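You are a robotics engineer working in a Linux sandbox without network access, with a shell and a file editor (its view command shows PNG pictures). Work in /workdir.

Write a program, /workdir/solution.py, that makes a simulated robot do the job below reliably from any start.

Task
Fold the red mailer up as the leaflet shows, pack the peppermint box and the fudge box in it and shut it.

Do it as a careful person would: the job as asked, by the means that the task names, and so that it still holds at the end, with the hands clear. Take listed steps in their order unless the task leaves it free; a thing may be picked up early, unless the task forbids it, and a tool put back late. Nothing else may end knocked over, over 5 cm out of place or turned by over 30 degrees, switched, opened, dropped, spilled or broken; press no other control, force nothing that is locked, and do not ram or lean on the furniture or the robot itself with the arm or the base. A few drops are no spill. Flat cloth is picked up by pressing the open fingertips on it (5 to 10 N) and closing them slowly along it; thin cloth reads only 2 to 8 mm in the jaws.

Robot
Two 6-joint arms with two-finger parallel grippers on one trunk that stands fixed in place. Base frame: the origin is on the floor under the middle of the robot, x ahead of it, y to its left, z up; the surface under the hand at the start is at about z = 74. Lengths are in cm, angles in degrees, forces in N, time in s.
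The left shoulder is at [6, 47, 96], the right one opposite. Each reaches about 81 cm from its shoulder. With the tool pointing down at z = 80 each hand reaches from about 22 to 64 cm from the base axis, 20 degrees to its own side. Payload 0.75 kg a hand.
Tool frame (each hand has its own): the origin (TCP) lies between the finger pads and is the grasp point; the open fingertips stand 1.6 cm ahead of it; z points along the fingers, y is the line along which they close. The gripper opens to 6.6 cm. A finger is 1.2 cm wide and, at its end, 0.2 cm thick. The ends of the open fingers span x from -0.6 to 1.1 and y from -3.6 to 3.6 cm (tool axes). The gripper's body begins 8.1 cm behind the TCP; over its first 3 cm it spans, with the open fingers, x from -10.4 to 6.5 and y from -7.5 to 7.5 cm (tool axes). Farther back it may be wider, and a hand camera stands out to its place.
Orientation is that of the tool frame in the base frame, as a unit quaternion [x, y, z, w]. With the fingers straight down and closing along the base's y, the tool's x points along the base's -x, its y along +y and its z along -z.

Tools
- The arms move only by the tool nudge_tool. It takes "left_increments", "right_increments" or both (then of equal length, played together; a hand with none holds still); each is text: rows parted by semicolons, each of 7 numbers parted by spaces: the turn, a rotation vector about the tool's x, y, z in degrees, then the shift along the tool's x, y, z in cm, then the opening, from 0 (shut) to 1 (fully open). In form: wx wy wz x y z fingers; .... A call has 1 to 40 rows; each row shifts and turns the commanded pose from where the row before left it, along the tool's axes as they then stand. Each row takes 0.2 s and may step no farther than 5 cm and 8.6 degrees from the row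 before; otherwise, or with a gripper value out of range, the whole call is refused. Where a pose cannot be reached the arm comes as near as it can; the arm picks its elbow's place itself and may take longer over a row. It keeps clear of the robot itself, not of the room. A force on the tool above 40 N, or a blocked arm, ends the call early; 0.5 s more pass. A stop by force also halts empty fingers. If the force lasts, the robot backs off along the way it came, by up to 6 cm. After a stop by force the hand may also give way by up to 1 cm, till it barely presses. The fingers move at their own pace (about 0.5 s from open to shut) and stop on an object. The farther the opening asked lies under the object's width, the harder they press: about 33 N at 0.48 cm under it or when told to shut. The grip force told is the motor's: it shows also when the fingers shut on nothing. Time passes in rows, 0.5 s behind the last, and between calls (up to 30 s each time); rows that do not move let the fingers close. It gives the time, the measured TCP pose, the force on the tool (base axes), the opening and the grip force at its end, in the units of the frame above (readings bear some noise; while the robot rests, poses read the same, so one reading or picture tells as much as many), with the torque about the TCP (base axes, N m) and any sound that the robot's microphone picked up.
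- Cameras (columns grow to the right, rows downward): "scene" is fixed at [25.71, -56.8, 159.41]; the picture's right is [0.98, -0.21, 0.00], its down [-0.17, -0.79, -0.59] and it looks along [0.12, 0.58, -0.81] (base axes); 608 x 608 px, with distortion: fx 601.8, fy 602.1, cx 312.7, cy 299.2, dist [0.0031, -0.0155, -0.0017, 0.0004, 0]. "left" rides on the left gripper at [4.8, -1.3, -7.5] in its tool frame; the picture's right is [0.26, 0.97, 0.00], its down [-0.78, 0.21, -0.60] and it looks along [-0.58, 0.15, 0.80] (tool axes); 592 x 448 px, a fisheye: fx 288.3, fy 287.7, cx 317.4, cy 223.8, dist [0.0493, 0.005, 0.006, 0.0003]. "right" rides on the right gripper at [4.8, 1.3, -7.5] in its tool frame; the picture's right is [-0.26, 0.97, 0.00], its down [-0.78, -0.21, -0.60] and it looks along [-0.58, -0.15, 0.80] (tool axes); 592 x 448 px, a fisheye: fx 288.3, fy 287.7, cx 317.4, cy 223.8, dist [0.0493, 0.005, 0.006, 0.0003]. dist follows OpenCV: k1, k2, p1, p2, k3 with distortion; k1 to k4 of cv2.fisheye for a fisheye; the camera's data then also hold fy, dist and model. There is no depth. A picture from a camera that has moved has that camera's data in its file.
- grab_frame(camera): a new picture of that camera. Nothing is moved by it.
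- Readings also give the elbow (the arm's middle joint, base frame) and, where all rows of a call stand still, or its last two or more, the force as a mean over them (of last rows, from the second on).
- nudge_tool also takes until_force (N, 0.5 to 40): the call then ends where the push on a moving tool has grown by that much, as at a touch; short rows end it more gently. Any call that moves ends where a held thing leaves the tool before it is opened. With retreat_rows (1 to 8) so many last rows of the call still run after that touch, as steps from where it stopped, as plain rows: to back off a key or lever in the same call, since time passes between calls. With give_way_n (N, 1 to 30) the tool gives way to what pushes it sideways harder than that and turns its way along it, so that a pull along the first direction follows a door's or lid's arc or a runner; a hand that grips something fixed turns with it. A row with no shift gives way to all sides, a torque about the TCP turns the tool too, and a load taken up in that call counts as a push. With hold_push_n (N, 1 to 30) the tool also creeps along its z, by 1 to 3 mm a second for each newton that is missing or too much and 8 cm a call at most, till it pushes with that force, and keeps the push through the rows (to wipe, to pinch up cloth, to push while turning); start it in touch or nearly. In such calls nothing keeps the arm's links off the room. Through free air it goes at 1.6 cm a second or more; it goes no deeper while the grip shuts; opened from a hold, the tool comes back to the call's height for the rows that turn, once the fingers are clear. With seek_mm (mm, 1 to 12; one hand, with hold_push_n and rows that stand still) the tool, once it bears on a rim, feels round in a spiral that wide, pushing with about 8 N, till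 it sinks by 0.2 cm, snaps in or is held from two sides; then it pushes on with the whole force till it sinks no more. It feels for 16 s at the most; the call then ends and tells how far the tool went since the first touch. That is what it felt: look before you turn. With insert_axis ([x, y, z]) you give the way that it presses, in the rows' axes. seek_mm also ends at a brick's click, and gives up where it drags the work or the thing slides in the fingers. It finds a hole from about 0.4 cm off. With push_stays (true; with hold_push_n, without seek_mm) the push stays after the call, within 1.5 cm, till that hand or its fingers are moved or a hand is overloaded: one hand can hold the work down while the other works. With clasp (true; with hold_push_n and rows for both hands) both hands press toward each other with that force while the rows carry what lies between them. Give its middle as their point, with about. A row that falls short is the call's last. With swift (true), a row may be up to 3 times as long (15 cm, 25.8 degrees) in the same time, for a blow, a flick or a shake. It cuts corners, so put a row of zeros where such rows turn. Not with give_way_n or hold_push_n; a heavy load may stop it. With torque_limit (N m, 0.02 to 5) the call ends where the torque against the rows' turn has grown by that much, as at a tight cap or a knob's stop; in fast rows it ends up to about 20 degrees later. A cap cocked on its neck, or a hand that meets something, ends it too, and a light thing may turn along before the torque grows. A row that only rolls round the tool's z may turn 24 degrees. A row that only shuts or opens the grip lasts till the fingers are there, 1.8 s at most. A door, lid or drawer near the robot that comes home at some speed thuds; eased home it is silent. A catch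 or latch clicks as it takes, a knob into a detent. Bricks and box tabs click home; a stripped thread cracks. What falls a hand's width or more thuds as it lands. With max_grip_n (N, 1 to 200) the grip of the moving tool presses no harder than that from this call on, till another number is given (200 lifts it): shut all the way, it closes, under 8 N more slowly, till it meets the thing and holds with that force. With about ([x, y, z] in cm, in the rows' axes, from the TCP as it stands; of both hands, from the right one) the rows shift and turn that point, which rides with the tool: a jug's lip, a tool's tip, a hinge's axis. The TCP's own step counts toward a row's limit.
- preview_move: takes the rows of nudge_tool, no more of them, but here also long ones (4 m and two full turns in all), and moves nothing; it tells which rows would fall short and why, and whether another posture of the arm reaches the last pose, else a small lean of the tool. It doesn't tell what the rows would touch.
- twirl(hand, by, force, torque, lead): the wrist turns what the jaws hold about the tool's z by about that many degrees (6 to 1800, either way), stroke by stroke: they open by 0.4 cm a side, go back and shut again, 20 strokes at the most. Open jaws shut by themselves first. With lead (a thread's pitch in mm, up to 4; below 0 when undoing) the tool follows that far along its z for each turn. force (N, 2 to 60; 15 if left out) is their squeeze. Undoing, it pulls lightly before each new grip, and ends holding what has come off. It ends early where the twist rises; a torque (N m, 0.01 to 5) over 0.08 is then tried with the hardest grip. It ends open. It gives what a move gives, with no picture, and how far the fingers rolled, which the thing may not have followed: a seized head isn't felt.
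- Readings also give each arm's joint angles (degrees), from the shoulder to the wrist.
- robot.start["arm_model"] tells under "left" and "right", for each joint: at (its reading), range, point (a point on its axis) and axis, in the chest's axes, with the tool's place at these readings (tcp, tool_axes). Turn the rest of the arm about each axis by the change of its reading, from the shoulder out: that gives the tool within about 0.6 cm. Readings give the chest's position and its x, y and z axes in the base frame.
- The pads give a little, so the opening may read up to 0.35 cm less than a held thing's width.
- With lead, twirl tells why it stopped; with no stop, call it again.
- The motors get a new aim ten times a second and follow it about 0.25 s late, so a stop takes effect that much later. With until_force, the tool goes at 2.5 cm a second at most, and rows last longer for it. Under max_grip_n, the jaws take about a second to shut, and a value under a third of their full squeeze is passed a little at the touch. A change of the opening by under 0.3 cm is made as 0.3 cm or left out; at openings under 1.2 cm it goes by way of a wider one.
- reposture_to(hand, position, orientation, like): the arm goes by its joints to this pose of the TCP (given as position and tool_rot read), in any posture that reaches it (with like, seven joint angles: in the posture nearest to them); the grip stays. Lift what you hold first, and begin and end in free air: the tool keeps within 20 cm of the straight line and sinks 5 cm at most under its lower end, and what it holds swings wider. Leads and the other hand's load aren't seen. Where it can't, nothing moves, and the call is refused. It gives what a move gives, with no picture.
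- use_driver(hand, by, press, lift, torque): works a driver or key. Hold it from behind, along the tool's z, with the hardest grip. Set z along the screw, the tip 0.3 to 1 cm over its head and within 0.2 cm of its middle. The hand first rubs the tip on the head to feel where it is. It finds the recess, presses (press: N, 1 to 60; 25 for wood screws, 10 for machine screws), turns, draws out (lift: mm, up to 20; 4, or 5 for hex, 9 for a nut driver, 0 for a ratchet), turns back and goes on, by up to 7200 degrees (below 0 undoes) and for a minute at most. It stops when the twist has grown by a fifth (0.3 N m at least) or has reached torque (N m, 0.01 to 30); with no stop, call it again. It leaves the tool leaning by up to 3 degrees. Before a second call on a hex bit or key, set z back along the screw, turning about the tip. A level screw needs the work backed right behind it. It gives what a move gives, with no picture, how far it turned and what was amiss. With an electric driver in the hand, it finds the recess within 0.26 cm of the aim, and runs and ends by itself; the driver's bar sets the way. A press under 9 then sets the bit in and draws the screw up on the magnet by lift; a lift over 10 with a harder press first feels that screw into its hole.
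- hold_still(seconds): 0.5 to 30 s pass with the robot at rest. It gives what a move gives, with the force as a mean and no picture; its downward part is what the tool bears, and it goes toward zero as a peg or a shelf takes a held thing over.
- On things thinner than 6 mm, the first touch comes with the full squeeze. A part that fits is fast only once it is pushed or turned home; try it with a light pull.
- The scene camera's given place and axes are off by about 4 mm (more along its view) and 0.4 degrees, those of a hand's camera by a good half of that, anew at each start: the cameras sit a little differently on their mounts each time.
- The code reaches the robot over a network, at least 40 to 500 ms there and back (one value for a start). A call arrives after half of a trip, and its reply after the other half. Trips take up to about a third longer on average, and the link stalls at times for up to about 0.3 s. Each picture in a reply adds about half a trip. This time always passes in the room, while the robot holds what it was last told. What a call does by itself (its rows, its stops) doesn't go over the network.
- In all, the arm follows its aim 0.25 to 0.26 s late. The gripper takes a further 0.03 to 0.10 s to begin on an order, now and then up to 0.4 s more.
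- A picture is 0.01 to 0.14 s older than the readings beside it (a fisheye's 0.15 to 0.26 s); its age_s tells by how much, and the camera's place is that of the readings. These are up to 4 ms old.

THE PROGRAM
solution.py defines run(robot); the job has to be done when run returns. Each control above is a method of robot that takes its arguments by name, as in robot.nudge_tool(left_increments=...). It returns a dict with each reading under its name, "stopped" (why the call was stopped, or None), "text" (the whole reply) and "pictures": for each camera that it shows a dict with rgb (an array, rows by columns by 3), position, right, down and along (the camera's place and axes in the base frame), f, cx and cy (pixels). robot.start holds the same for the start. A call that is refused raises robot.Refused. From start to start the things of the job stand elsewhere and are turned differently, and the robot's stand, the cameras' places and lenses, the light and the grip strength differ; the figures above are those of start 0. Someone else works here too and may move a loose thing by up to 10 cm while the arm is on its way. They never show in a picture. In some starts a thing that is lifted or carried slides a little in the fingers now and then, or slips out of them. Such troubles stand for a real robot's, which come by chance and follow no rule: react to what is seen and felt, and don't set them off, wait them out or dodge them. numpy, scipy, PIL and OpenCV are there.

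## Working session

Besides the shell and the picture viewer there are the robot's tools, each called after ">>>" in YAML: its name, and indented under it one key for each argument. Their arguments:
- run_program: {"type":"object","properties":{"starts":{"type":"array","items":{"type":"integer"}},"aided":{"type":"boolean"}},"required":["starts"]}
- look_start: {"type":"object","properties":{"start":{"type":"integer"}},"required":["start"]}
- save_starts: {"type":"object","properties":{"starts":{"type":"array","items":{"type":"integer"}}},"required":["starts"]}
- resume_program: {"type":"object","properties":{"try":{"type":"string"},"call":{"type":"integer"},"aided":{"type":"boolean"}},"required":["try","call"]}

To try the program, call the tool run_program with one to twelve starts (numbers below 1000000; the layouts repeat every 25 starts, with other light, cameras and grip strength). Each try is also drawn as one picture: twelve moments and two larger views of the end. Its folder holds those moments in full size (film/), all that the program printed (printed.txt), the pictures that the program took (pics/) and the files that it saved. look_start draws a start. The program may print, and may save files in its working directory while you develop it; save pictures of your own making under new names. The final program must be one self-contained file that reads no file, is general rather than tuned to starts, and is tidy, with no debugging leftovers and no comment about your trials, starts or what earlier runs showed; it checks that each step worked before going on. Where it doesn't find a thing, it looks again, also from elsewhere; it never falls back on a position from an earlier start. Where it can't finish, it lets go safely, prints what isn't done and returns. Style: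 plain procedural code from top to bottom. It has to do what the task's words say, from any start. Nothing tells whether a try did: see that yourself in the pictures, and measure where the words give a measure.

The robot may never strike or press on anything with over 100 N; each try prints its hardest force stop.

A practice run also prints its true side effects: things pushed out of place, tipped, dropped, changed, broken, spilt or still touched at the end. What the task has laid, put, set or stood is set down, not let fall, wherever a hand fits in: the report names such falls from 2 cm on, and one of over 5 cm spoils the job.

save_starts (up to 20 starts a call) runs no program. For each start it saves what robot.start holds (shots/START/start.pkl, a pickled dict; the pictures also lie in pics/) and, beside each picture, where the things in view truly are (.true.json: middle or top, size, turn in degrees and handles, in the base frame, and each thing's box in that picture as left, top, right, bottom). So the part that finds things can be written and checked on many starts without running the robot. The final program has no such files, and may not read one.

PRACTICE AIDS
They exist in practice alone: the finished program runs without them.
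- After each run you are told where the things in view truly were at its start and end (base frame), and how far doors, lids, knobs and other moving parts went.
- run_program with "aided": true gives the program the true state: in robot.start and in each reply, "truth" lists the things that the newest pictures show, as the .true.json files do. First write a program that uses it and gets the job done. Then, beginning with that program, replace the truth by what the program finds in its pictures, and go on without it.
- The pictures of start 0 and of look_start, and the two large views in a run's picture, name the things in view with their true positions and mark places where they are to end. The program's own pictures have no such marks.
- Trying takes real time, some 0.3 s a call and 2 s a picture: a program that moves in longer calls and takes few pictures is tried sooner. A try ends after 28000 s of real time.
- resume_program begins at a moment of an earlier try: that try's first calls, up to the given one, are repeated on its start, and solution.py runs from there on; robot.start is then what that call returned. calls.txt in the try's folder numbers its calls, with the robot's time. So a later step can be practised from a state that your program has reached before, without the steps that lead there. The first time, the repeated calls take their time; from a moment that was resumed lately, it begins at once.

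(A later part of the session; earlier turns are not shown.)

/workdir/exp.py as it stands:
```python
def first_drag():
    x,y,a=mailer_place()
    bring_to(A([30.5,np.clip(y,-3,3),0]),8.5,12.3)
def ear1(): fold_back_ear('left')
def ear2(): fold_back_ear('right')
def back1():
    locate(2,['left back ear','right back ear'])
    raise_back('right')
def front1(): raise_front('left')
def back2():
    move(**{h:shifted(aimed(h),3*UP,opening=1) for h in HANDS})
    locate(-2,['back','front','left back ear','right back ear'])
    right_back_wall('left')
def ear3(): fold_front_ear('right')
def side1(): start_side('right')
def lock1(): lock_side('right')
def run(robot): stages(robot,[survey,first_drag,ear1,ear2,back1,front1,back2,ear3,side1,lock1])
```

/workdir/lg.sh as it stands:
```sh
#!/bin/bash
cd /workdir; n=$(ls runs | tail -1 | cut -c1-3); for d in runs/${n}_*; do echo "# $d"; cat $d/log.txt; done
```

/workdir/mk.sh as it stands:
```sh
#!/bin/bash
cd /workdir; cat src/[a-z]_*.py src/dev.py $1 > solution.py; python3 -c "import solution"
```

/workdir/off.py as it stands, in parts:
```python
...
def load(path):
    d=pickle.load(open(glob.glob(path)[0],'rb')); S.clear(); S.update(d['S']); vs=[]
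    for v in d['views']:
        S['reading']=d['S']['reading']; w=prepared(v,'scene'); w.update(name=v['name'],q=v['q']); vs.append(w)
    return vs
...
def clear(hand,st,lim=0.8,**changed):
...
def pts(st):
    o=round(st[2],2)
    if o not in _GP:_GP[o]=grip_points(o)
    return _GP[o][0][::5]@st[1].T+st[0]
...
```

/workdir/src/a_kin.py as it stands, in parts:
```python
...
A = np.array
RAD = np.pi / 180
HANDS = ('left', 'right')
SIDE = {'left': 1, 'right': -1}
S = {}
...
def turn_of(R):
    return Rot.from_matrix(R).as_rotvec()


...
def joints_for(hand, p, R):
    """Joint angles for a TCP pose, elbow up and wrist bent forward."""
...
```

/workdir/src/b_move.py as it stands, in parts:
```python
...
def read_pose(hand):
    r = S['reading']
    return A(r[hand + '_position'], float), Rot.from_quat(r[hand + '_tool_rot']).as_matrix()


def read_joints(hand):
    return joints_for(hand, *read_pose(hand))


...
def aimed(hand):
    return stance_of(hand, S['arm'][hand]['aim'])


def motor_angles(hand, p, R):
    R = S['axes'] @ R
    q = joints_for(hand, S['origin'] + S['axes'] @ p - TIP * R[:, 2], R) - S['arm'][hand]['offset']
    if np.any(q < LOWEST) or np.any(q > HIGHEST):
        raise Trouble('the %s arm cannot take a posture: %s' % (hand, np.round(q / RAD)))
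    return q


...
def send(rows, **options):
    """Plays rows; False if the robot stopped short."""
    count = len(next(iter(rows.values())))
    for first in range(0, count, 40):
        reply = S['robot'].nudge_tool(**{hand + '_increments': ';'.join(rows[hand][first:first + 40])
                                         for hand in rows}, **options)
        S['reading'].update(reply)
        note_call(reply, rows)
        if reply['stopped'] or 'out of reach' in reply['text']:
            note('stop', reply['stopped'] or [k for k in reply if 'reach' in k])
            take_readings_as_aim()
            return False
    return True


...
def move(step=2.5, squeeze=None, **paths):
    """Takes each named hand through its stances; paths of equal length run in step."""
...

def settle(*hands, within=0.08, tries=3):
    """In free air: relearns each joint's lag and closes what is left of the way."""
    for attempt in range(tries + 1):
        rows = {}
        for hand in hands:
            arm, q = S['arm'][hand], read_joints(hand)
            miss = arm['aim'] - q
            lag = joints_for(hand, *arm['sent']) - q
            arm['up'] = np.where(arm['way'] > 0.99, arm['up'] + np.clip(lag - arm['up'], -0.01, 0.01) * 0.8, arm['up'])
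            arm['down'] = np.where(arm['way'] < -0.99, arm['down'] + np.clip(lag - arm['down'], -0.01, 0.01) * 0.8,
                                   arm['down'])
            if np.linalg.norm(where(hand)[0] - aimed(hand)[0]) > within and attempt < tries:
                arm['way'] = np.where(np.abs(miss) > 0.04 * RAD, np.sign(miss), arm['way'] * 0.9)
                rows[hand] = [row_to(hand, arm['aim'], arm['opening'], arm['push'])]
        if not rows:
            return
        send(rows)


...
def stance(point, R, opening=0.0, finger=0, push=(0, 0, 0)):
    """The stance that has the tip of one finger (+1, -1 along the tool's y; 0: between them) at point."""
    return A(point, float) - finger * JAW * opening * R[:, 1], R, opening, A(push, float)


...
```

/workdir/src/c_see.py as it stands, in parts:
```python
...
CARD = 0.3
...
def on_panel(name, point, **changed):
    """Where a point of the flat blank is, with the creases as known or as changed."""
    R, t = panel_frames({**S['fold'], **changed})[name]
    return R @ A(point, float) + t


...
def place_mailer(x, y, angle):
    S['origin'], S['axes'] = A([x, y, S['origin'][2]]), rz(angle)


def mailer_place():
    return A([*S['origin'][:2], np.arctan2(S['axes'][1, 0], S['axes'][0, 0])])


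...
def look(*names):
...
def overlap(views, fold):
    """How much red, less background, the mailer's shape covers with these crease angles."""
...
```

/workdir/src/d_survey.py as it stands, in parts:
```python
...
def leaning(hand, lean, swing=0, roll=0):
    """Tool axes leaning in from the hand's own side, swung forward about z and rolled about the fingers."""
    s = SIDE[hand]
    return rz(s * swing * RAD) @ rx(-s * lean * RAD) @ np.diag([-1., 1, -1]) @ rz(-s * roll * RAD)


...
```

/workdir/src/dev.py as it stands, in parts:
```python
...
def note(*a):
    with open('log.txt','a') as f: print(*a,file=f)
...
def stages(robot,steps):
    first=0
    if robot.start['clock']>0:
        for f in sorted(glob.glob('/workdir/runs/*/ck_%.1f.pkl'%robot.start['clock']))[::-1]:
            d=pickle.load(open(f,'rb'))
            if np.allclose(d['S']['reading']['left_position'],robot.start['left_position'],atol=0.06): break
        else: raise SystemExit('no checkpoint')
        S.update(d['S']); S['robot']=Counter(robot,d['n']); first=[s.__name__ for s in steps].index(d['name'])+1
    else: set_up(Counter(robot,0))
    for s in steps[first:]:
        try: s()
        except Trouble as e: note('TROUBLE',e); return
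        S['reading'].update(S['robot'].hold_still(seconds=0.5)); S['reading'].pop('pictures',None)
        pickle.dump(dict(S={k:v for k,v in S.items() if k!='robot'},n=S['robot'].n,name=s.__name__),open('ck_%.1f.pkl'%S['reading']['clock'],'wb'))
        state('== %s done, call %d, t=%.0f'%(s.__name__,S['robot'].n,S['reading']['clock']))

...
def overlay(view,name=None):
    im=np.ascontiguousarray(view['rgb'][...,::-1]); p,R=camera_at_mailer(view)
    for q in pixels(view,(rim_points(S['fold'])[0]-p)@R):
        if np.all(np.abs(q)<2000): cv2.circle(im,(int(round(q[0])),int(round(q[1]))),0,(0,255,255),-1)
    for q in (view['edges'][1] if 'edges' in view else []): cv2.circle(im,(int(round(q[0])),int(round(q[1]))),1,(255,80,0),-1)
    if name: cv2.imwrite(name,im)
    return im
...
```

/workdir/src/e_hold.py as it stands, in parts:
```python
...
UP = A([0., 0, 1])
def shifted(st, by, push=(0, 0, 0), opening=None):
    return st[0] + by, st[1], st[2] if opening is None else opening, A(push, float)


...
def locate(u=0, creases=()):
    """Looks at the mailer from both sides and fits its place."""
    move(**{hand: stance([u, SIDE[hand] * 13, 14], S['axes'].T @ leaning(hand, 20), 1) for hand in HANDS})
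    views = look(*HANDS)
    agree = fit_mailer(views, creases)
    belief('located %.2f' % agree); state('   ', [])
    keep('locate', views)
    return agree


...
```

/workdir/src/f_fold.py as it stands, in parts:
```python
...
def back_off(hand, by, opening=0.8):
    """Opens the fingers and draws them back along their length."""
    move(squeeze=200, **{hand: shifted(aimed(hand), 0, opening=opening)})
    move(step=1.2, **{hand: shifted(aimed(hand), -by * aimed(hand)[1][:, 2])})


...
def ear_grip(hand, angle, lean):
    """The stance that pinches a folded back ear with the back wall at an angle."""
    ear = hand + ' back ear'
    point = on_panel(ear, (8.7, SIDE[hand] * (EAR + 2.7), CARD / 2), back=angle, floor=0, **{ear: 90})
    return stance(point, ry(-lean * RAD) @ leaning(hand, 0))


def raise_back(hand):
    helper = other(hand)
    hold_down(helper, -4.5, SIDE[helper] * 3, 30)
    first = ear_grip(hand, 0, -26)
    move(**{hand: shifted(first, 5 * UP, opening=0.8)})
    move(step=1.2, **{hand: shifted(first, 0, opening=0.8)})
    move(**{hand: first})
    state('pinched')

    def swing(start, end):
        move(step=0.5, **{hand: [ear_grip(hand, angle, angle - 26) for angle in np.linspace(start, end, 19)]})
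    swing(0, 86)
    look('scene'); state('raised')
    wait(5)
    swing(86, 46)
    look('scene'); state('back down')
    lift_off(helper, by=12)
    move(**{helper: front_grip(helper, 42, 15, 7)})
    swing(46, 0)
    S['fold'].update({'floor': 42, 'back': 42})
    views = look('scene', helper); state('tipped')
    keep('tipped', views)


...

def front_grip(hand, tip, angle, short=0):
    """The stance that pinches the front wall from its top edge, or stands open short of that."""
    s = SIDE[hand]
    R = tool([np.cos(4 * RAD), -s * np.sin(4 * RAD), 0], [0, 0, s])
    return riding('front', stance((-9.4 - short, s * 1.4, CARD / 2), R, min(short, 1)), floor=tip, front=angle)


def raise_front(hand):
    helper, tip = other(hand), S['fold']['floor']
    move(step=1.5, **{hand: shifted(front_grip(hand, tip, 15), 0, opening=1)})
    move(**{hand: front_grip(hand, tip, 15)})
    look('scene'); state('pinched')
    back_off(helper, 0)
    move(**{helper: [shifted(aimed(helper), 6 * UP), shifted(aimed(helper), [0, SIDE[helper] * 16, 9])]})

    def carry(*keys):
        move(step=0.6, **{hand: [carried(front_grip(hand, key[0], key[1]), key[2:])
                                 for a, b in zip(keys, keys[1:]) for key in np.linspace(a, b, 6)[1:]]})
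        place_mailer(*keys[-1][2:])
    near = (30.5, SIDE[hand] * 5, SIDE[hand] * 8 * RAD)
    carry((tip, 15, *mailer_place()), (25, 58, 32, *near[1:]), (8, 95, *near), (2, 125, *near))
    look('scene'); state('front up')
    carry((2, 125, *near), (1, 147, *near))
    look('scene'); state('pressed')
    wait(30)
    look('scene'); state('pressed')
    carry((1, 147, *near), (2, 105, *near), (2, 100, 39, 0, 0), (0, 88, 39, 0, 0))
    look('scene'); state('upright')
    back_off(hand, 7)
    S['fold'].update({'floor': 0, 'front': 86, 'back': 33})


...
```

```bash
cd /workdir && ./lg.sh | cut -c1-200; head -22 runs/039_start7/calls_log.txt
```

```text
# runs/039_start7
located 0.98 place [30.68 -2.35  3.32] lbe=93 rbe=106
    M(0.1,-0.2,0.2,y-0,t0) lbe=88 rbe=102 
pinched M(0.1,-0.3,0.1,y-0,t0) lbe=88 rbe=91 |l -4.4,2.8,0.4 e-0.0,-0.1,-0.0 f10 |r 8.6,-9.6,2.3 e-0.1,-0.1,-0.6 f18 w0.18 
raised M(-0.1,-0.3,0.2,y-1,t1) B=83 F=1 lbe=88 rbe=90 |l -4.5,2.8,0.5 e-0.2,-0.1,-0.0 f10 |r 3.7,-9.9,3.5 e0.6,-0.4,0.1 f5 w0.18 
back down M(0.0,-0.2,0.3,y-0,t1) B=42 F=2 lbe=88 rbe=90 |l -4.5,2.8,0.5 e-0.1,-0.1,-0.0 f11 |r 6.3,-9.7,4.0 e0.4,-0.2,-0.3 f12 w0.18 
tipped M(1.4,0.2,3.4,y1,t35) B=39 F=1 lbe=88 rbe=90 |l -8.5,1.3,16.8 e0.1,-0.1,0.1 f9 |r 9.0,-9.2,2.8 e0.3,0.3,-0.0 f13 w0.18 
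== back1 done, call 127, t=256 M(1.4,0.2,3.4,y1,t35) B=39 F=1 lbe=88 rbe=90 |l -8.5,1.3,16.8 e0.1,-0.1,0.1 f7 |r 9.0,-9.2,2.8 e0.3,0.3,-0.0 f12 w0.18 
pinched M(3.3,-0.6,3.5,y-3,t36) B=41 F=2 rbe=91 ro=6 |l -6.1,1.1,10.9 e-1.4,-0.3,0.0 f16 |r 10.1,-10.3,2.8 e1.4,-0.8,-0.1 f12 w0.18 
ODD 132 {'right hand out of reach, approached as far as the arm can': "row 1 (row 1: the arm can't take that pose from this posture; short by 0.0 cm and 3.0 degrees)"}
stop ['right hand out of reach, approached as far as the arm can']
front up M(4.4,-7.2,0.1,y-18,t0) B=39 F=1 lbe=88 rbe=91 |l -3.1,1.8,2.8 e0.3,0.4,-0.7 f18 |r 5.7,-33.2,11.4 e-1.6,1.5,-0.4 f12 
pressed M(5.4,-7.3,0.1,y-23,t0) B=42 F=1 lbe=89 rbe=91 |l -2.3,1.7,1.9 e0.2,0.3,-0.4 f23 |r 5.7,-33.2,11.5 e-1.6,1.5,-0.3 f10 
pressed M(5.4,-7.3,0.1,y-23,t0) B=42 lbe=89 rbe=91 |l -2.2,1.5,2.0 e0.3,0.1,-0.4 f9 |r 5.9,-33.3,11.8 e-1.5,1.4,-0.0 f3 
upright M(-2.1,-1.4,0.2,y-15,t0) B=42 lbe=89 rbe=91 |l -5.8,1.7,2.9 e0.0,0.3,-1.0 f22 |r 1.9,-27.2,11.9 e-1.7,1.2,0.1 f3 
== front1 done, call 150, t=329 M(-2.1,-1.4,0.2,y-15,t0) B=42 lbe=89 rbe=91 |l -6.0,2.2,10.0 e-0.0,0.3,-0.9 f8 |r 2.0,-27.2,11.9 e-1.7,1.2,0.1 f3 
located 0.47 place [41.2  -1.28 -1.24] F=86 B=37 lbe=93 rbe=106
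    M(-4.3,-0.2,0.2,y-14,t0) B=42 lbe=89 rbe=91 
TROUBLE a place is out of reach of the left hand
100 188 {'l': 20, 'r': 20} [-0.2 -1.5  0.5  0.1 -0.2 -0.3] [ 0.2 -1.7  0.8  0.  -0.2  0.5] 
104 194 {'l': 18} [-0.   0.8 -0.4  1.1 -0.2 -1.1] [ 0.2 -1.5  0.8  0.  -0.3  0.7] 
105 196 {'l': 5} [ 0.2  0.7 -0.3  0.3 -0.4  0.1] [ 0.2 -1.5  0.8  0.  -0.3  0.6] 
106 198 {'l': 3} [ 0.2  0.8 -0.3  1.8 -0.8 -1.6] [ 0.1 -1.4  0.7  0.1 -0.2  0.5] 
107 199 {'l': 6} [ 0.1  0.9 -0.3  1.4 -0.1 -1.3] [ 0.1 -1.4  0.7  0.2 -0.3  0.5] 
108 201 {'l': 6} [-0.1  1.6  0.8  0.8  0.3 -1.2] [ 0.1 -1.3  0.7  0.2 -0.3  0.4] 
109 206 {'r': 17} [-0.1  1.6  0.9  1.2  0.1 -1.4] [ 0.1 -0.   0.3  0.2 -0.1  0.1] 
110 207 {'r': 5} [-0.1  1.6  0.9  1.2  0.1 -1.4] [ 0.1 -0.2  1.6  0.1 -0.6 -0.1] 
111 208 {'r': 1} [-0.1  1.6  0.9  1.1  0.1 -1.4] [ 0.2 -0.4  1.3  0.1 -0.5 -0.1] 
112 217 {'r': 48} [-0.2  1.6  0.9  0.8  0.1 -1. ] [  7.3   7.7   3.5 -17.3  15.   23.6] 
113 220 {'r': 48} [-0.2  1.6  0.9  0.7  0.1 -1. ] [ 1.6  1.7  1.1 -1.8  2.5  3.2] 
117 234 {'r': 31} [-0.1  1.6  0.9  1.2 -0.1 -1.5] [ 1.2 -0.6  1.7 -3.5 -1.7  3.9] 
120 237 {'l': 3} [ 0.  -1.6  0.4 -0.2  0.7  0.3] [ 1.4 -0.6  1.7 -4.2 -1.6  4.8] 
121 239 {'l': 7} [ 0.1 -1.4 -0.6  0.3  0.1 -0.1] [ 1.3 -0.6  1.9 -4.3 -1.7  4.8] 
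122 246 {'l': 28} [ 0.1  0.7 -0.6  0.2  0.3 -0.3] [ 1.3 -0.8  2.1 -4.2 -1.6  4.9] 
123 252 {'r': 28} [ 0.   0.6 -0.5  0.4  0.3 -0.4] [ 0.3 -3.2  5.8 -0.9 -4.6 -0.1] 
128 257 {'l': 5} [-1.4  0.8  0.5 -0.2 -0.7 -0.1] [ 1.  -3.2  5.8 -0.7 -4.5 -0.1] 
129 259 {'l': 1} [-1.7  0.8  0.5 -0.9 -0.8 -0.2] [ 1.8 -3.2  5.9 -0.1 -4.3 -0.9] 
132 263 {'r': 1} [-0.1  0.6  0.3 -0.  -0.4 -0.1] [ 2.4 -3.2  6.1 -0.1 -4.5 -1.5] {'right hand out of reach, approached as far as the arm can': "row 1 (row 1: the arm can't take that pose from this posture; short by 0.0 cm and 3.0 degrees)"}
133 264 {'r': 1} [ 0. -0. -0.  0.  0. -0.] [-1.8 -0.5 -1.9 -0.2  2.  -1. ] 
134 267 {'r': 11} [-0.  -0.1 -0.1  0.   0.1 -0.1] [-2.2 -0.  -3.  -1.2  2.2 -1.6] 
135 274 {'l': 35} [-0.1 -0.1 -0.1  0.8  0.3 -0.1] [-2.1  0.2 -3.4 -1.2  2.3 -1.5] 
```

```bash
cd /workdir && cat > t.py <<'E'
from off import *
st=pickle.load(open('shots/7/start.pkl','rb'))
print(st['arm_model']['right']['range'], st['arm_model']['right']['at'])
d=pickle.load(open(sorted(glob.glob('runs/039_start7/ck_*.pkl'))[0],'rb')); S.update(d['S']); print(d['name'],mailer_place())
a=S['arm']['right']; print('aim',a['aim']/RAD,'sent',joints_for('right',*a['sent'])/RAD,'read',read_joints('right')/RAD,S['reading']['right_joint angles'],a['offset']/RAD)
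print(a['sent'][0],read_pose('right')[0],turn_of(read_pose('right')[1]@a['sent'][1].T)/RAD)
S['fold'].update(floor=0)
for ang in (0,20,40,60,86): print(ang,motor_angles('right',*ear_grip('right',ang,ang-26)[:2])/RAD)
E
python3 t.py
```

```text
[[-175.0, 175.0], [-104.0, 70.0], [0.0, 0.0], [2.0, 178.0], [-175.0, 175.0], [-105.0, 126.0], [-175.0, 175.0]] [40.76, 7.8, 0.0, 84.04, -0.14, 88.83, 40.6]
back1 [30.68 -2.35  0.06]
aim [39.63 57.71 53.97 15.26 89.65 34.41] sent [39.52 58.2  53.36 15.67 90.18 34.13] read [39.18 61.35 47.62 16.61 94.63 34.21] [39.2, 61.5, 0.0, 47.4, 16.6, 94.8, 34.2] [ 0.25 -0.24 -0.25 -0.12  0.52 -0.67]
[ 40.71 -11.38  77.84] [ 41.06 -11.1   77.87] [-0.09  2.13  0.42]
0 [39.63 57.71 53.97 15.26 89.65 34.41]
20 [45.3  41.58 79.79  4.62 63.11 40.75]
40 [ 53.05  32.07  98.28 -15.91  41.62  61.82]
60 [ 62.33  29.83 111.05 -57.21  34.3  107.03]
86 [ 73.85  39.11 117.5  -93.95  54.55 152.88]
```

```bash
cd /workdir && cp exp.py exp_main.py && cat > exp2.py <<'E'
def first_drag(): pass
def ear1(): pass
def ear2(): pass
def back1(): pass
def probe():
    r=S['robot']
    def pv(rows):
        try: t=r.preview_move(right_increments=rows)['text']
        except Exception as e: t='EXC '+str(e)
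        note(rows,'->',t[:420].replace('\n',' | '))
    for rows in ('0 0 0 0 0 0 0','0 0 0 0 0 0 1','0 4 0 0 0 0 0','0 -4 0 0 0 0 0','0 8 0 0 0 0 0;0 8 0 0 0 0 0','0 -8 0 0 0 0 0;0 -8 0 0 0 0 0'): pv(rows)
    def lag(): note('lag',[np.round((joints_for(h,*S['arm'][h]['sent'])-read_joints(h))/RAD,1) for h in HANDS])
    back_off('right',0); lag()
    move(right=[shifted(aimed('right'), 6 * UP), shifted(aimed('right'), [0, -16, 9])]); lag()
    p,R=S['arm']['right']['sent']
    t0=S['reading']['clock']
    rep=r.reposture_to(hand='right',position=list(p),orientation=list(Rot.from_matrix(R).as_quat()))
    S['reading'].update(rep); note(rep['clock']-t0,rep['text'][:300].replace('\n',' | ')); lag()
    move(right=stance([0,-15,15],leaning('right',20),1)); lag()
    move(right=stance([0,-20,10],leaning('right',45),1)); lag()
def run(robot): stages(robot,[survey,first_drag,ear1,ear2,back1,probe])
E
./mk.sh exp2.py
```

```text
(no output)
```

>>> resume_program:
  try: "039_start7"
  call: 127
  aided: true

```text
start 7: the program crashed; ended at 255 s after 0 calls; force stops 0; side effects: post box right back ear is still touched; picture: runs/040_start7/film.png
truly, at the start (base frame, cm): red mailer middle [35.3, -4.2, 74.1], turned -81.0 degrees; peppermint box middle [45.3, 26.8, 74.8], turned -57.0 degrees; red mailer inside top [35.7, -4.2, 74.3], turned -81.0 degrees; fudge box middle [53.4, -30.3, 74.9], turned 10.0 degrees; red mailer right wall top middle [38.0, -20.5, 74.1], turned to 0.0 degrees (shut 90.0, open 0.0); red mailer right inner wall middle [38.6, -23.9, 74.1], turned to 0.0 degrees (shut 90.0, open 0.0); red mailer right outer wall middle [37.4, -17.1, 74.1], turned to -0.0 degrees (shut 90.0, open 0.0); red mailer right front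 ear middle [28.7, -17.5, 74.1], turned to -0.0 degrees (shut 90.0, open 0.0); red mailer right back ear middle [45.8, -14.7, 74.1], turned to 0.0 degrees (shut 90.0, open 0.0); red mailer left front ear middle [24.8, 6.2, 74.1], turned to -0.0 degrees (shut 90.0, open 0.0); red mailer left wall top middle [32.6, 12.0, 74.1], turned to 0.0 degrees (shut 90.0, open 0.0); red mailer left outer wall middle [33.2, 8.6, 74.1], turned to -0.0 degrees (shut 90.0, open 0.0); red mailer left inner wall middle [32.0, 15.4, 74.1], turned to 0.0 degrees (shut 90.0, open 0.0); red mailer front wall middle [26.6, -5.7, 74.1], turned to 0.0 degrees (shut 90.0, open 0.0); red mailer left back ear middle [41.9, 9.0, 74.1], turned to 0.0 degrees (shut 90.0, open 0.0); red mailer back wall middle [44.0, -2.8, 74.1], turned to -0.0 degrees (shut 90.0, open 0.0)
truly, at the end (base frame, cm): red mailer middle [32.5, -2.1, 78.5], turned -86.0 degrees; peppermint box middle [45.3, 26.8, 74.8], turned -57.0 degrees; red mailer inside top [32.9, -2.1, 78.3], turned -86.0 degrees; fudge box middle [53.4, -30.3, 74.9], turned 10.0 degrees; red mailer right back ear middle [40.4, -11.1, 77.0], turned to 89.5 degrees (shut 90.0, open 0.0); red mailer right outer wall middle [33.4, -15.1, 78.5], turned to 0.1 degrees (shut 90.0, open 0.0); red mailer right lid wing middle [49.2, -12.0, 74.4], turned to 0.2 degrees (shut 90.0, open 0.0); red mailer front wall middle [26.1, -2.5, 84.4], turned to 1.3 degrees (shut 90.0, open 0.0); red mailer back wall middle [39.8, -1.6, 74.5], turned to 40.2 degrees (shut 90.0, open 0.0); red mailer right wall top middle [33.6, -18.5, 78.5], turned to -0.0 degrees (shut 90.0, open 0.0); red mailer lid middle [48.4, -1.0, 74.3], turned to 1.7 degrees (shut 90.0,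 open 0.0); red mailer right inner wall middle [33.8, -22.0, 78.5], turned to -0.0 degrees (shut 90.0, open 0.0); red mailer left front ear middle [25.4, 9.5, 84.3], turned to 0.4 degrees (shut 90.0, open 0.0); red mailer right front ear middle [27.0, -14.5, 84.4], turned to 0.0 degrees (shut 90.0, open 0.0); red mailer left back ear middle [39.1, 8.0, 77.0], turned to 87.6 degrees (shut 90.0, open 0.0); red mailer tuck flap middle [56.7, -0.5, 74.2], turned to 0.0 degrees (shut 90.0, open 0.0)
truly, parts that move: red mailer right wall top turns from 90 (shut) to 0 (open) degrees: 0 at the start, 0 to 0 on the way, -0 at the end; red mailer right inner wall turns from 90 (shut) to 0 (open) degrees: 0 at the start, 0 to 0 on the way, -0 at the end; red mailer right outer wall turns from 90 (shut) to 0 (open) degrees: -0 at the start, -0 to 0.1 on the way, 0.1 at the end; red mailer right front ear turns from 90 (shut) to 0 (open) degrees: -0 at the start, -0 to -0 on the way, 0 at the end; red mailer right back ear turns from 90 (shut) to 0 (open) degrees: 0 at the start, 0 to 102.2 on the way, 89.5 at the end; red mailer left front ear turns from 90 (shut) to 0 (open) degrees: -0 at the start, -0 to 0.4 on the way, 0.4 at the end; red mailer left wall top turns from 90 (shut) to 0 (open) degrees: 0 at the start, 0 to 0 on the way, -0 at the end; red mailer left outer wall turns from 90 (shut) to 0 (open) degrees: -0 at the start, -0 to 0.4 on the way, 0.4 at the end
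no checkpoint
```

```bash
cd /workdir && ./lg.sh | cut -c1-520
```

```text
# runs/040_start7cat: runs/040_start7/log.txt: No such file or directory
```

```bash
cd /workdir && python3 - <<'E'
s=open('src/dev.py').read()
i=s.index("        for f in sorted(glob.glob('/workdir/runs/*/ck_"); j=s.index("        S.update(d['S']); S['robot']=Counter")
s=s[:i]+'''        t0=robot.start['clock']; me=os.getcwd().split('_')[-1]; best=None
        for f in sorted(glob.glob('/workdir/runs/*_%s/ck_*.pkl'%me))[::-1]:
            dt=abs(float(f.split('ck_')[1][:-4])-t0)
            if dt>4: continue
            c=pickle.load(open(f,'rb')); dp=sum(np.linalg.norm(A(c['S']['reading'][h+'_position'])-robot.start[h+'_position']) for h in HANDS)
            if dp<2 and (best is None or dp+0.2*dt<best[0]-1e-6): best=(dp+0.2*dt,f,c)
        if best is None: raise SystemExit('no checkpoint')
        d=best[2]; note('from',best[1][14:],'%.2f'%best[0]); d['S']['reading'].update({k:v for k,v in robot.start.items() if k!='pictures'})
'''+s[j:]
open('src/dev.py','w').write(s)
E
./mk.sh exp2.py
```

```text
(no output)
```

>>> resume_program:
  try: "039_start7"
  call: 127
  aided: true

```text
start 7: the program ran to its end; ended at 272 s after 13 calls; force stops 0; side effects: post box right inner is still touched; picture: runs/041_start7/film.png
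truly, at the start (base frame, cm): red mailer middle [35.3, -4.2, 74.1], turned -81.0 degrees; peppermint box middle [45.3, 26.8, 74.8], turned -57.0 degrees; red mailer inside top [35.7, -4.2, 74.3], turned -81.0 degrees; fudge box middle [53.4, -30.3, 74.9], turned 10.0 degrees; red mailer right wall top middle [38.0, -20.5, 74.1], turned to 0.0 degrees (shut 90.0, open 0.0); red mailer right inner wall middle [38.6, -23.9, 74.1], turned to 0.0 degrees (shut 90.0, open 0.0); red mailer right outer wall middle [37.4, -17.1, 74.1], turned to -0.0 degrees (shut 90.0, open 0.0); red mailer right front ear middle [28.7, -17.5, 74.1], turned to -0.0 degrees (shut 90.0, open 0.0); red mailer right back ear middle [45.8, -14.7, 74.1], turned to 0.0 degrees (shut 90.0, open 0.0); red mailer left front ear middle [24.8, 6.2, 74.1], turned to -0.0 degrees (shut 90.0, open 0.0); red mailer left wall top middle [32.6, 12.0, 74.1], turned to 0.0 degrees (shut 90.0, open 0.0); red mailer left outer wall middle [33.2, 8.6, 74.1], turned to -0.0 degrees (shut 90.0, open 0.0); red mailer left inner wall middle [32.0, 15.4, 74.1], turned to 0.0 degrees (shut 90.0, open 0.0); red mailer front wall middle [26.6, -5.7, 74.1], turned to 0.0 degrees (shut 90.0, open 0.0); red mailer left back ear middle [41.9, 9.0, 74.1], turned to 0.0 degrees (shut 90.0, open 0.0); red mailer back wall middle [44.0, -2.8, 74.1], turned to -0.0 degrees (shut 90.0, open 0.0)
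truly, at the end (base frame, cm): red mailer middle [32.3, -2.1, 77.8], turned -86.0 degrees; peppermint box middle [45.3, 26.8, 74.8], turned -57.0 degrees; red mailer inside top [32.7, -2.1, 77.7], turned -86.0 degrees; fudge box middle [53.4, -30.3, 74.9], turned 10.0 degrees; red mailer right inner wall middle [33.7, -22.0, 77.8], turned to -0.0 degrees (shut 90.0, open 0.0); red mailer right wall top middle [33.4, -18.5, 77.8], turned to -0.1 degrees (shut 90.0, open 0.0); red mailer front wall middle [25.7, -2.5, 83.5], turned to 1.3 degrees (shut 90.0, open 0.0); red mailer right front ear middle [26.5, -14.5, 83.4], turned to 0.0 degrees (shut 90.0, open 0.0); red mailer right outer wall middle [33.2, -15.1, 77.8], turned to -0.0 degrees (shut 90.0, open 0.0); red mailer left front ear middle [24.9, 9.4, 83.4], turned to 0.4 degrees (shut 90.0, open 0.0); red mailer right back ear middle [40.3, -11.1, 76.7], turned to 89.4 degrees (shut 90.0, open 0.0); red mailer left outer wall middle [31.5, 10.9, 77.8], turned to 0.8 degrees (shut 90.0, open 0.0); red mailer right lid wing middle [49.2, -12.0, 74.2], turned to 0.2 degrees (shut 90.0, open 0.0); red mailer left wall top middle [31.3, 14.4, 77.9], turned to 0.1 degrees (shut 90.0, open 0.0); red mailer left back ear middle [39.0, 8.0, 76.7], turned to 87.6 degrees (shut 90.0, open 0.0); red mailer back wall middle [39.8, -1.6, 74.2], turned to 39.8 degrees (shut 90.0, open 0.0)
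truly, parts that move: red mailer right wall top turns from 90 (shut) to 0 (open) degrees: 0 at the start, -0.1 to 0 on the way, -0.1 at the end; red mailer right inner wall turns from 90 (shut) to 0 (open) degrees: 0 at the start, 0 to 0 on the way, -0 at the end; red mailer right outer wall turns from 90 (shut) to 0 (open) degrees: -0 at the start, -0 to 0.1 on the way, -0 at the end; red mailer right front ear turns from 90 (shut) to 0 (open) degrees: -0 at the start, -0 to -0 on the way, 0 at the end; red mailer right back ear turns from 90 (shut) to 0 (open) degrees: 0 at the start, 0 to 89.5 on the way, 89.4 at the end; red mailer left front ear turns from 90 (shut) to 0 (open) degrees: -0 at the start, -0 to 0.4 on the way, 0.4 at the end; red mailer left wall top turns from 90 (shut) to 0 (open) degrees: 0 at the start, 0 to 0.1 on the way, 0.1 at the end; red mailer left outer wall turns from 90 (shut) to 0 (open) degrees: -0 at the start, -0 to 0.8 on the way, 0.8 at the end
```

```bash
cd /workdir && ./lg.sh | cut -c1-520
```

```text
# runs/041_start7
from 039_start7/ck_255.5.pkl 0.20
0 0 0 0 0 0 0 -> every row is in reach
0 0 0 0 0 0 1 -> every row is in reach
0 4 0 0 0 0 0 -> every row is in reach
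0 -4 0 0 0 0 0 -> every row is in reach
0 8 0 0 0 0 0;0 8 0 0 0 0 0 -> right hand would fall short: row 2 (row 2: joint 2 at its end (1 is at the shoulder); short by 0.1 cm and 8.0 degrees; no clear posture reaches the last pose from here; it does with the tool turned by [22.0, 1.0, -21.0] degrees about the base axes)
0 -8 0 0 0 0 0;0 -8 0 0 0 0 0 -> every row is in reach
lag [array([-0. ,  0.5, -0.4,  0.5,  0.2, -0.3]), array([ 0.3, -3.1,  5.5, -0.8, -4. , -0.1])]
lag [array([-0. ,  0.5, -0.4,  0.5,  0.3, -0.3]), array([ 0.4, -5. ,  5.2, -0.9, -3.9, -0. ])]
1.0 clock: 263.6 | left_position: [20.88, -1.67, 91.63] | left_tool_rot: [0.673, 0.686, 0.175, 0.215] | left_wrist_force: [-0.4, 4.7, 0.6] | left_ft_torque: [-0.11, 0.1, -0.02] | left_width: 6.4 | left_grip_force: 0.0 | left_joint angles: [84.8, 29.4, 0.0, 81.5, -34.6, 67.0, 9.3] | left_elbow: [7.8, 27.19, 119.21] | righ
lag [array([-0. ,  0.5, -0.4,  0.5,  0.3, -0.3]), array([ 0.2, -2.5,  0.4, -0.1, -0.3,  0.1])]
lag [array([-0. ,  0.3, -0.2,  0.4,  0.1, -0.3]), array([ 0.1, -2. ,  0.3,  0.5, -0.3, -0.1])]
lag [array([-0. ,  0.3, -0.3,  0.5,  0.2, -0.3]), array([-0.2, -0. ,  0.3,  0.6,  0.1, -0.5])]
== probe done, call 140, t=272 M(1.6,0.2,3.8,y1,t40) B=40 F=1 lbe=88 rbe=89 |l -8.5,1.3,16.6 e0.1,-0.1,-0.1 f4 |r -0.5,-20.2,9.4 e-0.5,-0.2,-0.6 f6 
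```

```bash
cd /workdir
python3 - <<'E'
s=open('src/b_move.py').read()
s=s.replace('''def settle(''','''def resync(*hands):
    """In free air: gives the robot the aim as an absolute pose, in case it has drifted from the sum of the rows."""
    for hand in hands:
        p, R = S['arm'][hand]['sent']
        S['reading'].update(S['robot'].reposture_to(hand=hand, position=list(p), like=S['reading'][hand + '_joint angles'],
                                                    orientation=list(Rot.from_matrix(R).as_quat())))


def settle(''')
s=s.replace("""            note('stop', reply['stopped'] or [k for k in reply if 'reach' in k])""","""            note('stop', reply['stopped'], [l for l in reply['text'].split('\\n') if 'command' in l or 'reach' in l])""")
open('src/b_move.py','w').write(s)
s=open('src/e_hold.py').read()
s=s.replace("""    views = look(*HANDS)
    agree""","""    resync(*HANDS)
    views = look(*HANDS)
    agree""")
open('src/e_hold.py','w').write(s)
s=open('src/f_fold.py').read()
s=s.replace("""    move(**{helper: front_grip(helper, 42, 15, 7)})
    swing(46, 0)
    S['fold'].update({'floor': 42, 'back': 42})
""","""    move(**{helper: front_approach(helper, 40, 6.5)})
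    swing(46, -3)
    S['fold'].update({'floor': 40, 'back': 40})
""")
s=s.replace('''def front_grip(hand, tip, angle, short=0):
    """The stance that pinches the front wall from its top edge, or stands open short of that."""''','''def front_grip(hand, tip, angle):
    """The stance that pinches the front wall from its top edge."""''')
s=s.replace("stance((-9.4 - short, s * 1.4, CARD / 2), R, min(short, 1)), floor=tip, front=angle)","""stance((-9.4, s * 1.4, CARD / 2), R), floor=tip, front=angle)


def front_approach(hand, tip, short):
    \"\"\"The open hand short of the tipped, unfolded front wall, steep enough to clear the robot's platform.\"\"\"
    point = on_panel('front', (-9.4 - short, SIDE[hand] * 1.4, CARD / 2), floor=tip, front=0)
    return stance(point, front_grip(hand, 60, 0)[1], 1)""")
s=s.replace("""    move(step=1.5, **{hand: shifted(front_grip(hand, tip, 15), 0, opening=1)})
    move(**{hand: front_grip(hand, tip, 15)})
""","""    move(step=1.2, **{hand: [front_approach(hand, tip, 4), front_approach(hand, tip, 0)]})
    move(**{hand: shifted(aimed(hand), 0, opening=0)})
""")
s=s.replace("carry((tip, 15, *mailer_place())","carry((tip - 4, 64 - tip, *mailer_place())")
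s=s.replace("""    def carry(*keys):""","""    resync(helper)

    def carry(*keys):""").replace("9])]})\n\n    resync","9])]})\n    resync")
open('src/f_fold.py','w').write(s)
E
cp exp_main.py exp.py; ./mk.sh exp.py; cat > t.py <<'E'
from off import *
d=pickle.load(open(sorted(glob.glob('runs/039_start7/ck_*.pkl'))[0],'rb')); S.update(d['S'])
for X in (29.5,30.5):
  place_mailer(X,-2,0)
  for sh in (6.5,0):
    st=front_approach('left',40,sh); B=pts(st)@S['axes'].T+S['origin']
    print(X,sh,np.maximum(B[:,0]-17,B[:,2]-83).min(),clear('left',st,floor=40,back=40))
E
python3 t.py
```

```text
29.5 6.5 3.2671757083301287 q[88, 28, 89, -34, 63, 12]
29.5 0 1.0846050892508572 platform 1.1(f-1); q[82, 32, 89, -36, 55, 11]
30.5 6.5 3.2671757083301287 q[86, 28, 88, -34, 62, 11]
30.5 0 1.512854916528795 platform 1.5(f-1); q[80, 32, 89, -36, 54, 10]
```

>>> resume_program:
  try: "032_start7"
  call: 99
  aided: true

```text
start 7: the program ran to its end; ended at 343 s after 61 calls; force stops 0; side effects: none; picture: runs/042_start7/film.png
truly, at the start (base frame, cm): red mailer middle [35.3, -4.2, 74.1], turned -81.0 degrees; peppermint box middle [45.3, 26.8, 74.8], turned -57.0 degrees; red mailer inside top [35.7, -4.2, 74.3], turned -81.0 degrees; fudge box middle [53.4, -30.3, 74.9], turned 10.0 degrees; red mailer right wall top middle [38.0, -20.5, 74.1], turned to 0.0 degrees (shut 90.0, open 0.0); red mailer right inner wall middle [38.6, -23.9, 74.1], turned to 0.0 degrees (shut 90.0, open 0.0); red mailer right outer wall middle [37.4, -17.1, 74.1], turned to -0.0 degrees (shut 90.0, open 0.0); red mailer right front ear middle [28.7, -17.5, 74.1], turned to -0.0 degrees (shut 90.0, open 0.0); red mailer right back ear middle [45.8, -14.7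, 74.1], turned to 0.0 degrees (shut 90.0, open 0.0); red mailer left front ear middle [24.8, 6.2, 74.1], turned to -0.0 degrees (shut 90.0, open 0.0); red mailer left wall top middle [32.6, 12.0, 74.1], turned to 0.0 degrees (shut 90.0, open 0.0); red mailer left outer wall middle [33.2, 8.6, 74.1], turned to -0.0 degrees (shut 90.0, open 0.0); red mailer left inner wall middle [32.0, 15.4, 74.1], turned to 0.0 degrees (shut 90.0, open 0.0); red mailer front wall middle [26.6, -5.7, 74.1], turned to 0.0 degrees (shut 90.0, open 0.0); red mailer left back ear middle [41.9, 9.0, 74.1], turned to 0.0 degrees (shut 90.0, open 0.0); red mailer back wall middle [44.0, -2.8, 74.1], turned to -0.0 degrees (shut 90.0, open 0.0)
truly, at the end (base frame, cm): red mailer middle [40.0, -0.5, 74.1], turned -97.0 degrees; peppermint box middle [46.1, 27.3, 74.8], turned -49.0 degrees; red mailer inside top [40.4, -0.5, 74.3], turned -97.0 degrees; fudge box middle [53.4, -30.3, 74.9], turned 10.0 degrees; red mailer right back ear middle [45.4, -10.7, 78.0], turned to 90.1 degrees (shut 90.0, open 0.0); red mailer right outer wall middle [38.5, -13.4, 74.2], turned to 0.0 degrees (shut 90.0, open 0.0); red mailer right wall top middle [38.0, -16.9, 74.2], turned to -0.0 degrees (shut 90.0, open 0.0); red mailer left front ear middle [32.8, 12.5, 74.2], turned to 0.7 degrees (shut 90.0, open 0.0); red mailer left outer wall middle [41.5, 12.4, 74.2], turned to 0.0 degrees (shut 90.0, open 0.0); red mailer left wall top middle [42.0, 15.9, 74.2], turned to -0.0 degrees (shut 90.0, open 0.0); red mailer right inner wall middle [37.6, -20.3, 74.2], turned to -0.0 degrees (shut 90.0, open 0.0); red mailer left back ear middle [47.6, 8.3, 78.0], turned to 87.6 degrees (shut 90.0, open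 0.0); red mailer right front ear middle [30.0, -11.4, 74.2], turned to 0.0 degrees (shut 90.0, open 0.0); red mailer left inner wall middle [42.4, 19.3, 74.2], turned to -0.0 degrees (shut 90.0, open 0.0); red mailer right lid wing middle [53.6, -13.2, 81.3], turned to 0.2 degrees (shut 90.0, open 0.0); red mailer front wall middle [31.3, 0.6, 74.2], turned to 0.9 degrees (shut 90.0, open 0.0)
truly, parts that move: red mailer right wall top turns from 90 (shut) to 0 (open) degrees: 0 at the start, 0 to 0 on the way, -0 at the end; red mailer right inner wall turns from 90 (shut) to 0 (open) degrees: 0 at the start, 0 to 0 on the way, -0 at the end; red mailer right outer wall turns from 90 (shut) to 0 (open) degrees: -0 at the start, -0.1 to 0.7 on the way, 0 at the end; red mailer right front ear turns from 90 (shut) to 0 (open) degrees: -0 at the start, -0 to -0 on the way, 0 at the end; red mailer right back ear turns from 90 (shut) to 0 (open) degrees: 0 at the start, 0 to 102.2 on the way, 90.1 at the end; red mailer left front ear turns from 90 (shut) to 0 (open) degrees: -0 at the start, -0 to 0.9 on the way, 0.7 at the end; red mailer left wall top turns from 90 (shut) to 0 (open) degrees: 0 at the start, -0.3 to 0.3 on the way, -0 at the end; red mailer left outer wall turns from 90 (shut) to 0 (open) degrees: -0 at the start, -0.1 to 1 on the way, 0 at the end
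```

```bash
cd /workdir && ./lg.sh | cut -c1-200
```

```text
# runs/042_start7
from 032_start7/ck_182.9.pkl 0.06
located 0.97 place [30.68 -2.35  3.3 ] lbe=93 rbe=106
    M(0.1,-0.2,0.2,y-0,t0) lbe=88 rbe=102 
pinched M(0.3,-0.8,0.1,y1,t0) lbe=88 rbe=92 |l -4.6,2.9,0.4 e0.0,-0.1,-0.0 f18 |r 8.1,-10.1,1.4 e-0.6,-0.6,-1.5 f17 w0.18 
raised M(-0.4,-1.1,0.3,y-3,t2) B=81 F=2 lbe=88 lo=1 rbe=89 |l -5.1,2.8,0.4 e-0.5,-0.1,0.0 f18 |r 3.7,-11.0,2.9 e0.5,-1.5,-0.5 f8 w0.18 
back down M(-0.1,-0.8,0.4,y-1,t3) B=39 F=3 lbe=88 lo=1 rbe=91 |l -5.0,2.9,0.4 e-0.3,-0.0,0.0 f21 |r 6.0,-10.5,3.0 e0.1,-1.0,-1.2 f18 w0.18 
tipped M(2.5,-0.2,5.0,y-0,t46) B=39 F=1 L=7 lbe=88 rbe=90 |l -10.8,1.6,13.2 e0.1,0.2,-0.8 f8 |r 8.6,-9.6,1.9 e-0.2,-0.1,-0.8 f30 w0.18 
== back1 done, call 129, t=259 M(2.5,-0.2,5.0,y-0,t46) B=39 F=1 L=7 lbe=88 rbe=90 |l -10.8,1.6,13.2 e0.0,0.2,-0.8 f8 |r 8.6,-9.6,1.9 e-0.2,-0.1,-0.8 f25 w0.18 
pinched M(2.8,-0.2,5.1,y-0,t48) B=42 F=1 L=6 rbe=90 |l -5.7,1.7,8.8 e0.1,0.3,-1.0 f6 |r 8.7,-9.6,1.9 e-0.1,-0.1,-0.8 f18 w0.18 
front up M(8.6,-6.7,0.1,y-15,t0) F=1 lbe=88 rbe=90 |l -3.5,1.9,2.7 e-0.1,0.5,-0.8 f14 |r 5.4,-33.7,10.9 e-0.5,-0.2,-0.8 f12 
pressed M(8.6,-6.8,0.1,y-15,t0) F=1 lbe=88 rbe=90 |l -2.5,1.8,2.0 e-0.1,0.4,-0.3 f24 |r 5.4,-33.6,11.0 e-0.5,-0.2,-0.7 f10 
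pressed M(8.7,-6.9,0.1,y-15,t0) lbe=88 rbe=90 |l -2.4,1.7,2.0 e0.0,0.3,-0.3 f10 |r 5.5,-33.6,11.3 e-0.4,-0.2,-0.4 f5 
upright M(1.0,-0.5,0.1,y-7,t0) B=37 lbe=88 rbe=90 |l -6.0,1.9,2.8 e-0.2,0.5,-1.1 f22 |r 1.6,-27.5,11.4 e-0.3,-0.2,-0.3 f3 
== front1 done, call 153, t=334 M(1.0,-0.5,0.1,y-7,t0) B=37 lbe=88 rbe=90 |l -6.2,2.3,9.8 e-0.2,0.4,-1.1 f9 |r 1.6,-27.5,11.4 e-0.3,-0.2,-0.3 f4 
located 0.97 place [39.91 -0.33 -6.7 ] F=97 B=37 lbe=92 rbe=95
    M(0.1,-0.2,0.1,y-0,t0) lbe=88 rbe=90 
TROUBLE a place is out of reach of the left hand
```

```bash
cd /workdir && head -24 runs/042_start7/calls_log.txt; sed -n 100,106p runs/042_start7/calls.txt
```

```text
100 188 {'l': 20, 'r': 20} [ 0.  -1.6  0.5 -0.2 -0.2 -0. ] [ 0.1 -1.5  0.7  0.2  0.   0.2] 
106 196 {'l': 18} [ 0.1 -0.1 -0.8  0.2 -0.3  0.2] [ 0.1 -1.3 -0.1 -0.1  0.1  0.4] 
107 198 {'l': 5} [ 0.1 -0.2 -0.6 -0.1 -0.4  0.5] [ 0.1 -1.3 -0.2 -0.1  0.1  0.4] 
108 200 {'l': 3} [ 0.1  0.5 -0.6  0.8 -0.7 -0.7] [ 0.1 -1.3 -0.2 -0.1  0.1  0.4] 
109 202 {'l': 6} [ 0.1  0.9 -0.4  0.3 -0.7 -0.2] [ 0.1 -1.3 -0.2 -0.1  0.1  0.4] 
110 203 {'l': 5} [ 0.1  1.6  0.8 -0.8  0.9  0.3] [ 0.1 -1.2 -0.3 -0.1  0.1  0.4] 
111 208 {'r': 17} [ 0.1  1.6  0.8 -0.9  0.9  0.4] [ 0.1 -0.1 -1.4  0.1  0.5  0.3] 
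112 209 {'r': 5} [ 0.1  1.6  0.8 -0.9  0.9  0.4] [ 0.1 -0.8  0.6 -0.  -0.4 -0.3] 
113 211 {'r': 1} [ 0.1  1.6  0.8 -0.9  0.9  0.4] [ 0.3 -0.7 -0.2  0.1  0.  -0. ] 
114 219 {'r': 48} [-0.1  1.7  0.6 -1.7  0.5  1.3] [  8.    7.2   2.6 -17.3  15.4  22.6] 
115 222 {'r': 48} [-0.3  1.7  0.7 -0.8  0.5  0.4] [ 2.7  2.2  0.2 -3.5  4.3  4.1] 
119 236 {'r': 31} [-0.1  1.8  0.5 -1.1  0.5  0.7] [ 2.3 -1.6  1.9 -7.1 -2.8  7. ] 
122 239 {'l': 3} [ 0.  -2.4  0.4  0.2  0.4 -0. ] [ 2.  -1.7  2.2 -7.4 -2.8  7.6] 
123 242 {'l': 8} [ 0.1 -2.3 -0.8  0.4  0.1 -0.5] [ 2.  -1.8  2.6 -7.6 -3.   8. ] 
124 248 {'l': 27} [ 0.2 -0.  -0.8 -0.2  0.2 -0.6] [ 2.  -1.7  2.6 -7.6 -2.8  8. ] 
125 255 {'r': 34} [ 0.1 -0.2 -0.5  0.   0.1 -0.5] [ 0.7 -5.2  7.4 -1.9 -6.4 -0.4] 
130 261 {'l': 7} [-0.1 -0.4  0.7 -0.6 -0.7  0.1] [ 0.8 -5.7  8.3 -2.  -6.9 -0.5] 
131 262 {'l': 1} [-0.  -0.4  0.5 -0.5 -0.4  0.3] [ 0.8 -5.7  8.4 -2.  -6.9 -0.5] 
134 266 {'r': 1} [ 0.1 -0.5  0.3 -0.4 -0.3  0.3] [ 0.7 -5.7  8.3 -2.  -6.8 -0.5] 
135 267 {'r': 1} [ 0.1 -0.5  0.3 -0.4 -0.3  0.2] [ 0.7 -5.7  8.2 -2.  -6.7 -0.5] 
136 270 {'r': 12} [ 0.  -0.5  0.3 -0.4 -0.4  0.2] [ 0.7 -7.6  6.8 -0.9 -5.8 -0. ] 
138 279 {'l': 35} [-0.1  0.2 -1.2  0.3  0.8  0.1] [ 0.1 -2.3  0.  -0.1 -0.1  0. ] 
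141 284 {'l': 10} [-0.1  0.5 -0.8  0.3  0.3 -0.2] [ 0.1 -2.3  0.  -0.1 -0.1 -0. ] 
147 326 {'l': 41} [ 1.3 -3.6  2.1 -3.  -2.7  2.2] [ 0.1 -1.5 -0.2 -0.1  0.1 -0.1] 
100 187.7 s nudge_tool
101 188.7 s reposture_to
102 189.6 s reposture_to
103 190.9 s hold_still
104 191.1 s grab_frame
105 191.5 s grab_frame
106 196.4 s nudge_tool
```

```bash
cd /workdir && python3 - <<'E'
s=open('src/b_move.py').read()
s=s.replace('''"""In free air: gives the robot the aim as an absolute pose, in case it has drifted from the sum of the rows."""''','''"""In free air: makes the robot's commanded pose the measured one, in case it has drifted from the sum of the rows."""''')
s=s.replace("""        p, R = S['arm'][hand]['sent']
        S['reading']""","""        p, R = read_pose(hand)
        S['reading']""")
s=s.replace("""orientation=list(Rot.from_matrix(R).as_quat())))
""","""orientation=list(Rot.from_matrix(R).as_quat())))
        S['arm'][hand]['sent'] = read_pose(hand)
""")
open('src/b_move.py','w').write(s)
E
./mk.sh exp.py; cat > t.py <<'E'
from off import *
import time
ims=[]
for r in ('033','039','042'):
    vs=load('runs/%s_start7/v_tipped*.pkl'%r); T=[t for t in S['reading']['truth'] if t['name']=='red mailer']
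    t0=time.time()
    sc=[(overlap(vs[1:],{**S['fold'],'floor':a,'back':a}),overlap(vs[:1],{**S['fold'],'floor':a,'back':a})) for a in range(24,60,3)]
    print(r,[t['tilt'] for t in T],A(sc).T.astype(int)//100,time.time()-t0)
    ims.append(overlay(vs[1]))
cv2.imwrite('pics/o.png',np.hstack(ims)[:,:1776])
E
python3 t.py
```

```text
033 [43] [[-103  -61  -14   38   87  112  131  132  110   71   32   15]
 [ -49  -36  -23   -9    7   23   44   66   72   64   59   54]] 0.07215523719787598
039 [35] [[265 277 298 325 358 360 313 268 215 178 160 146]
 [ -7   8  24  42  61  72  68  60  53  50  44  36]] 0.07012033462524414
042 [46] [[-198 -163 -122  -74  -21   38   98  112  140  135  112   81]
 [-140 -127 -113  -99  -84  -72  -60  -46  -25   -1    3   -5]] 0.07646608352661133
```

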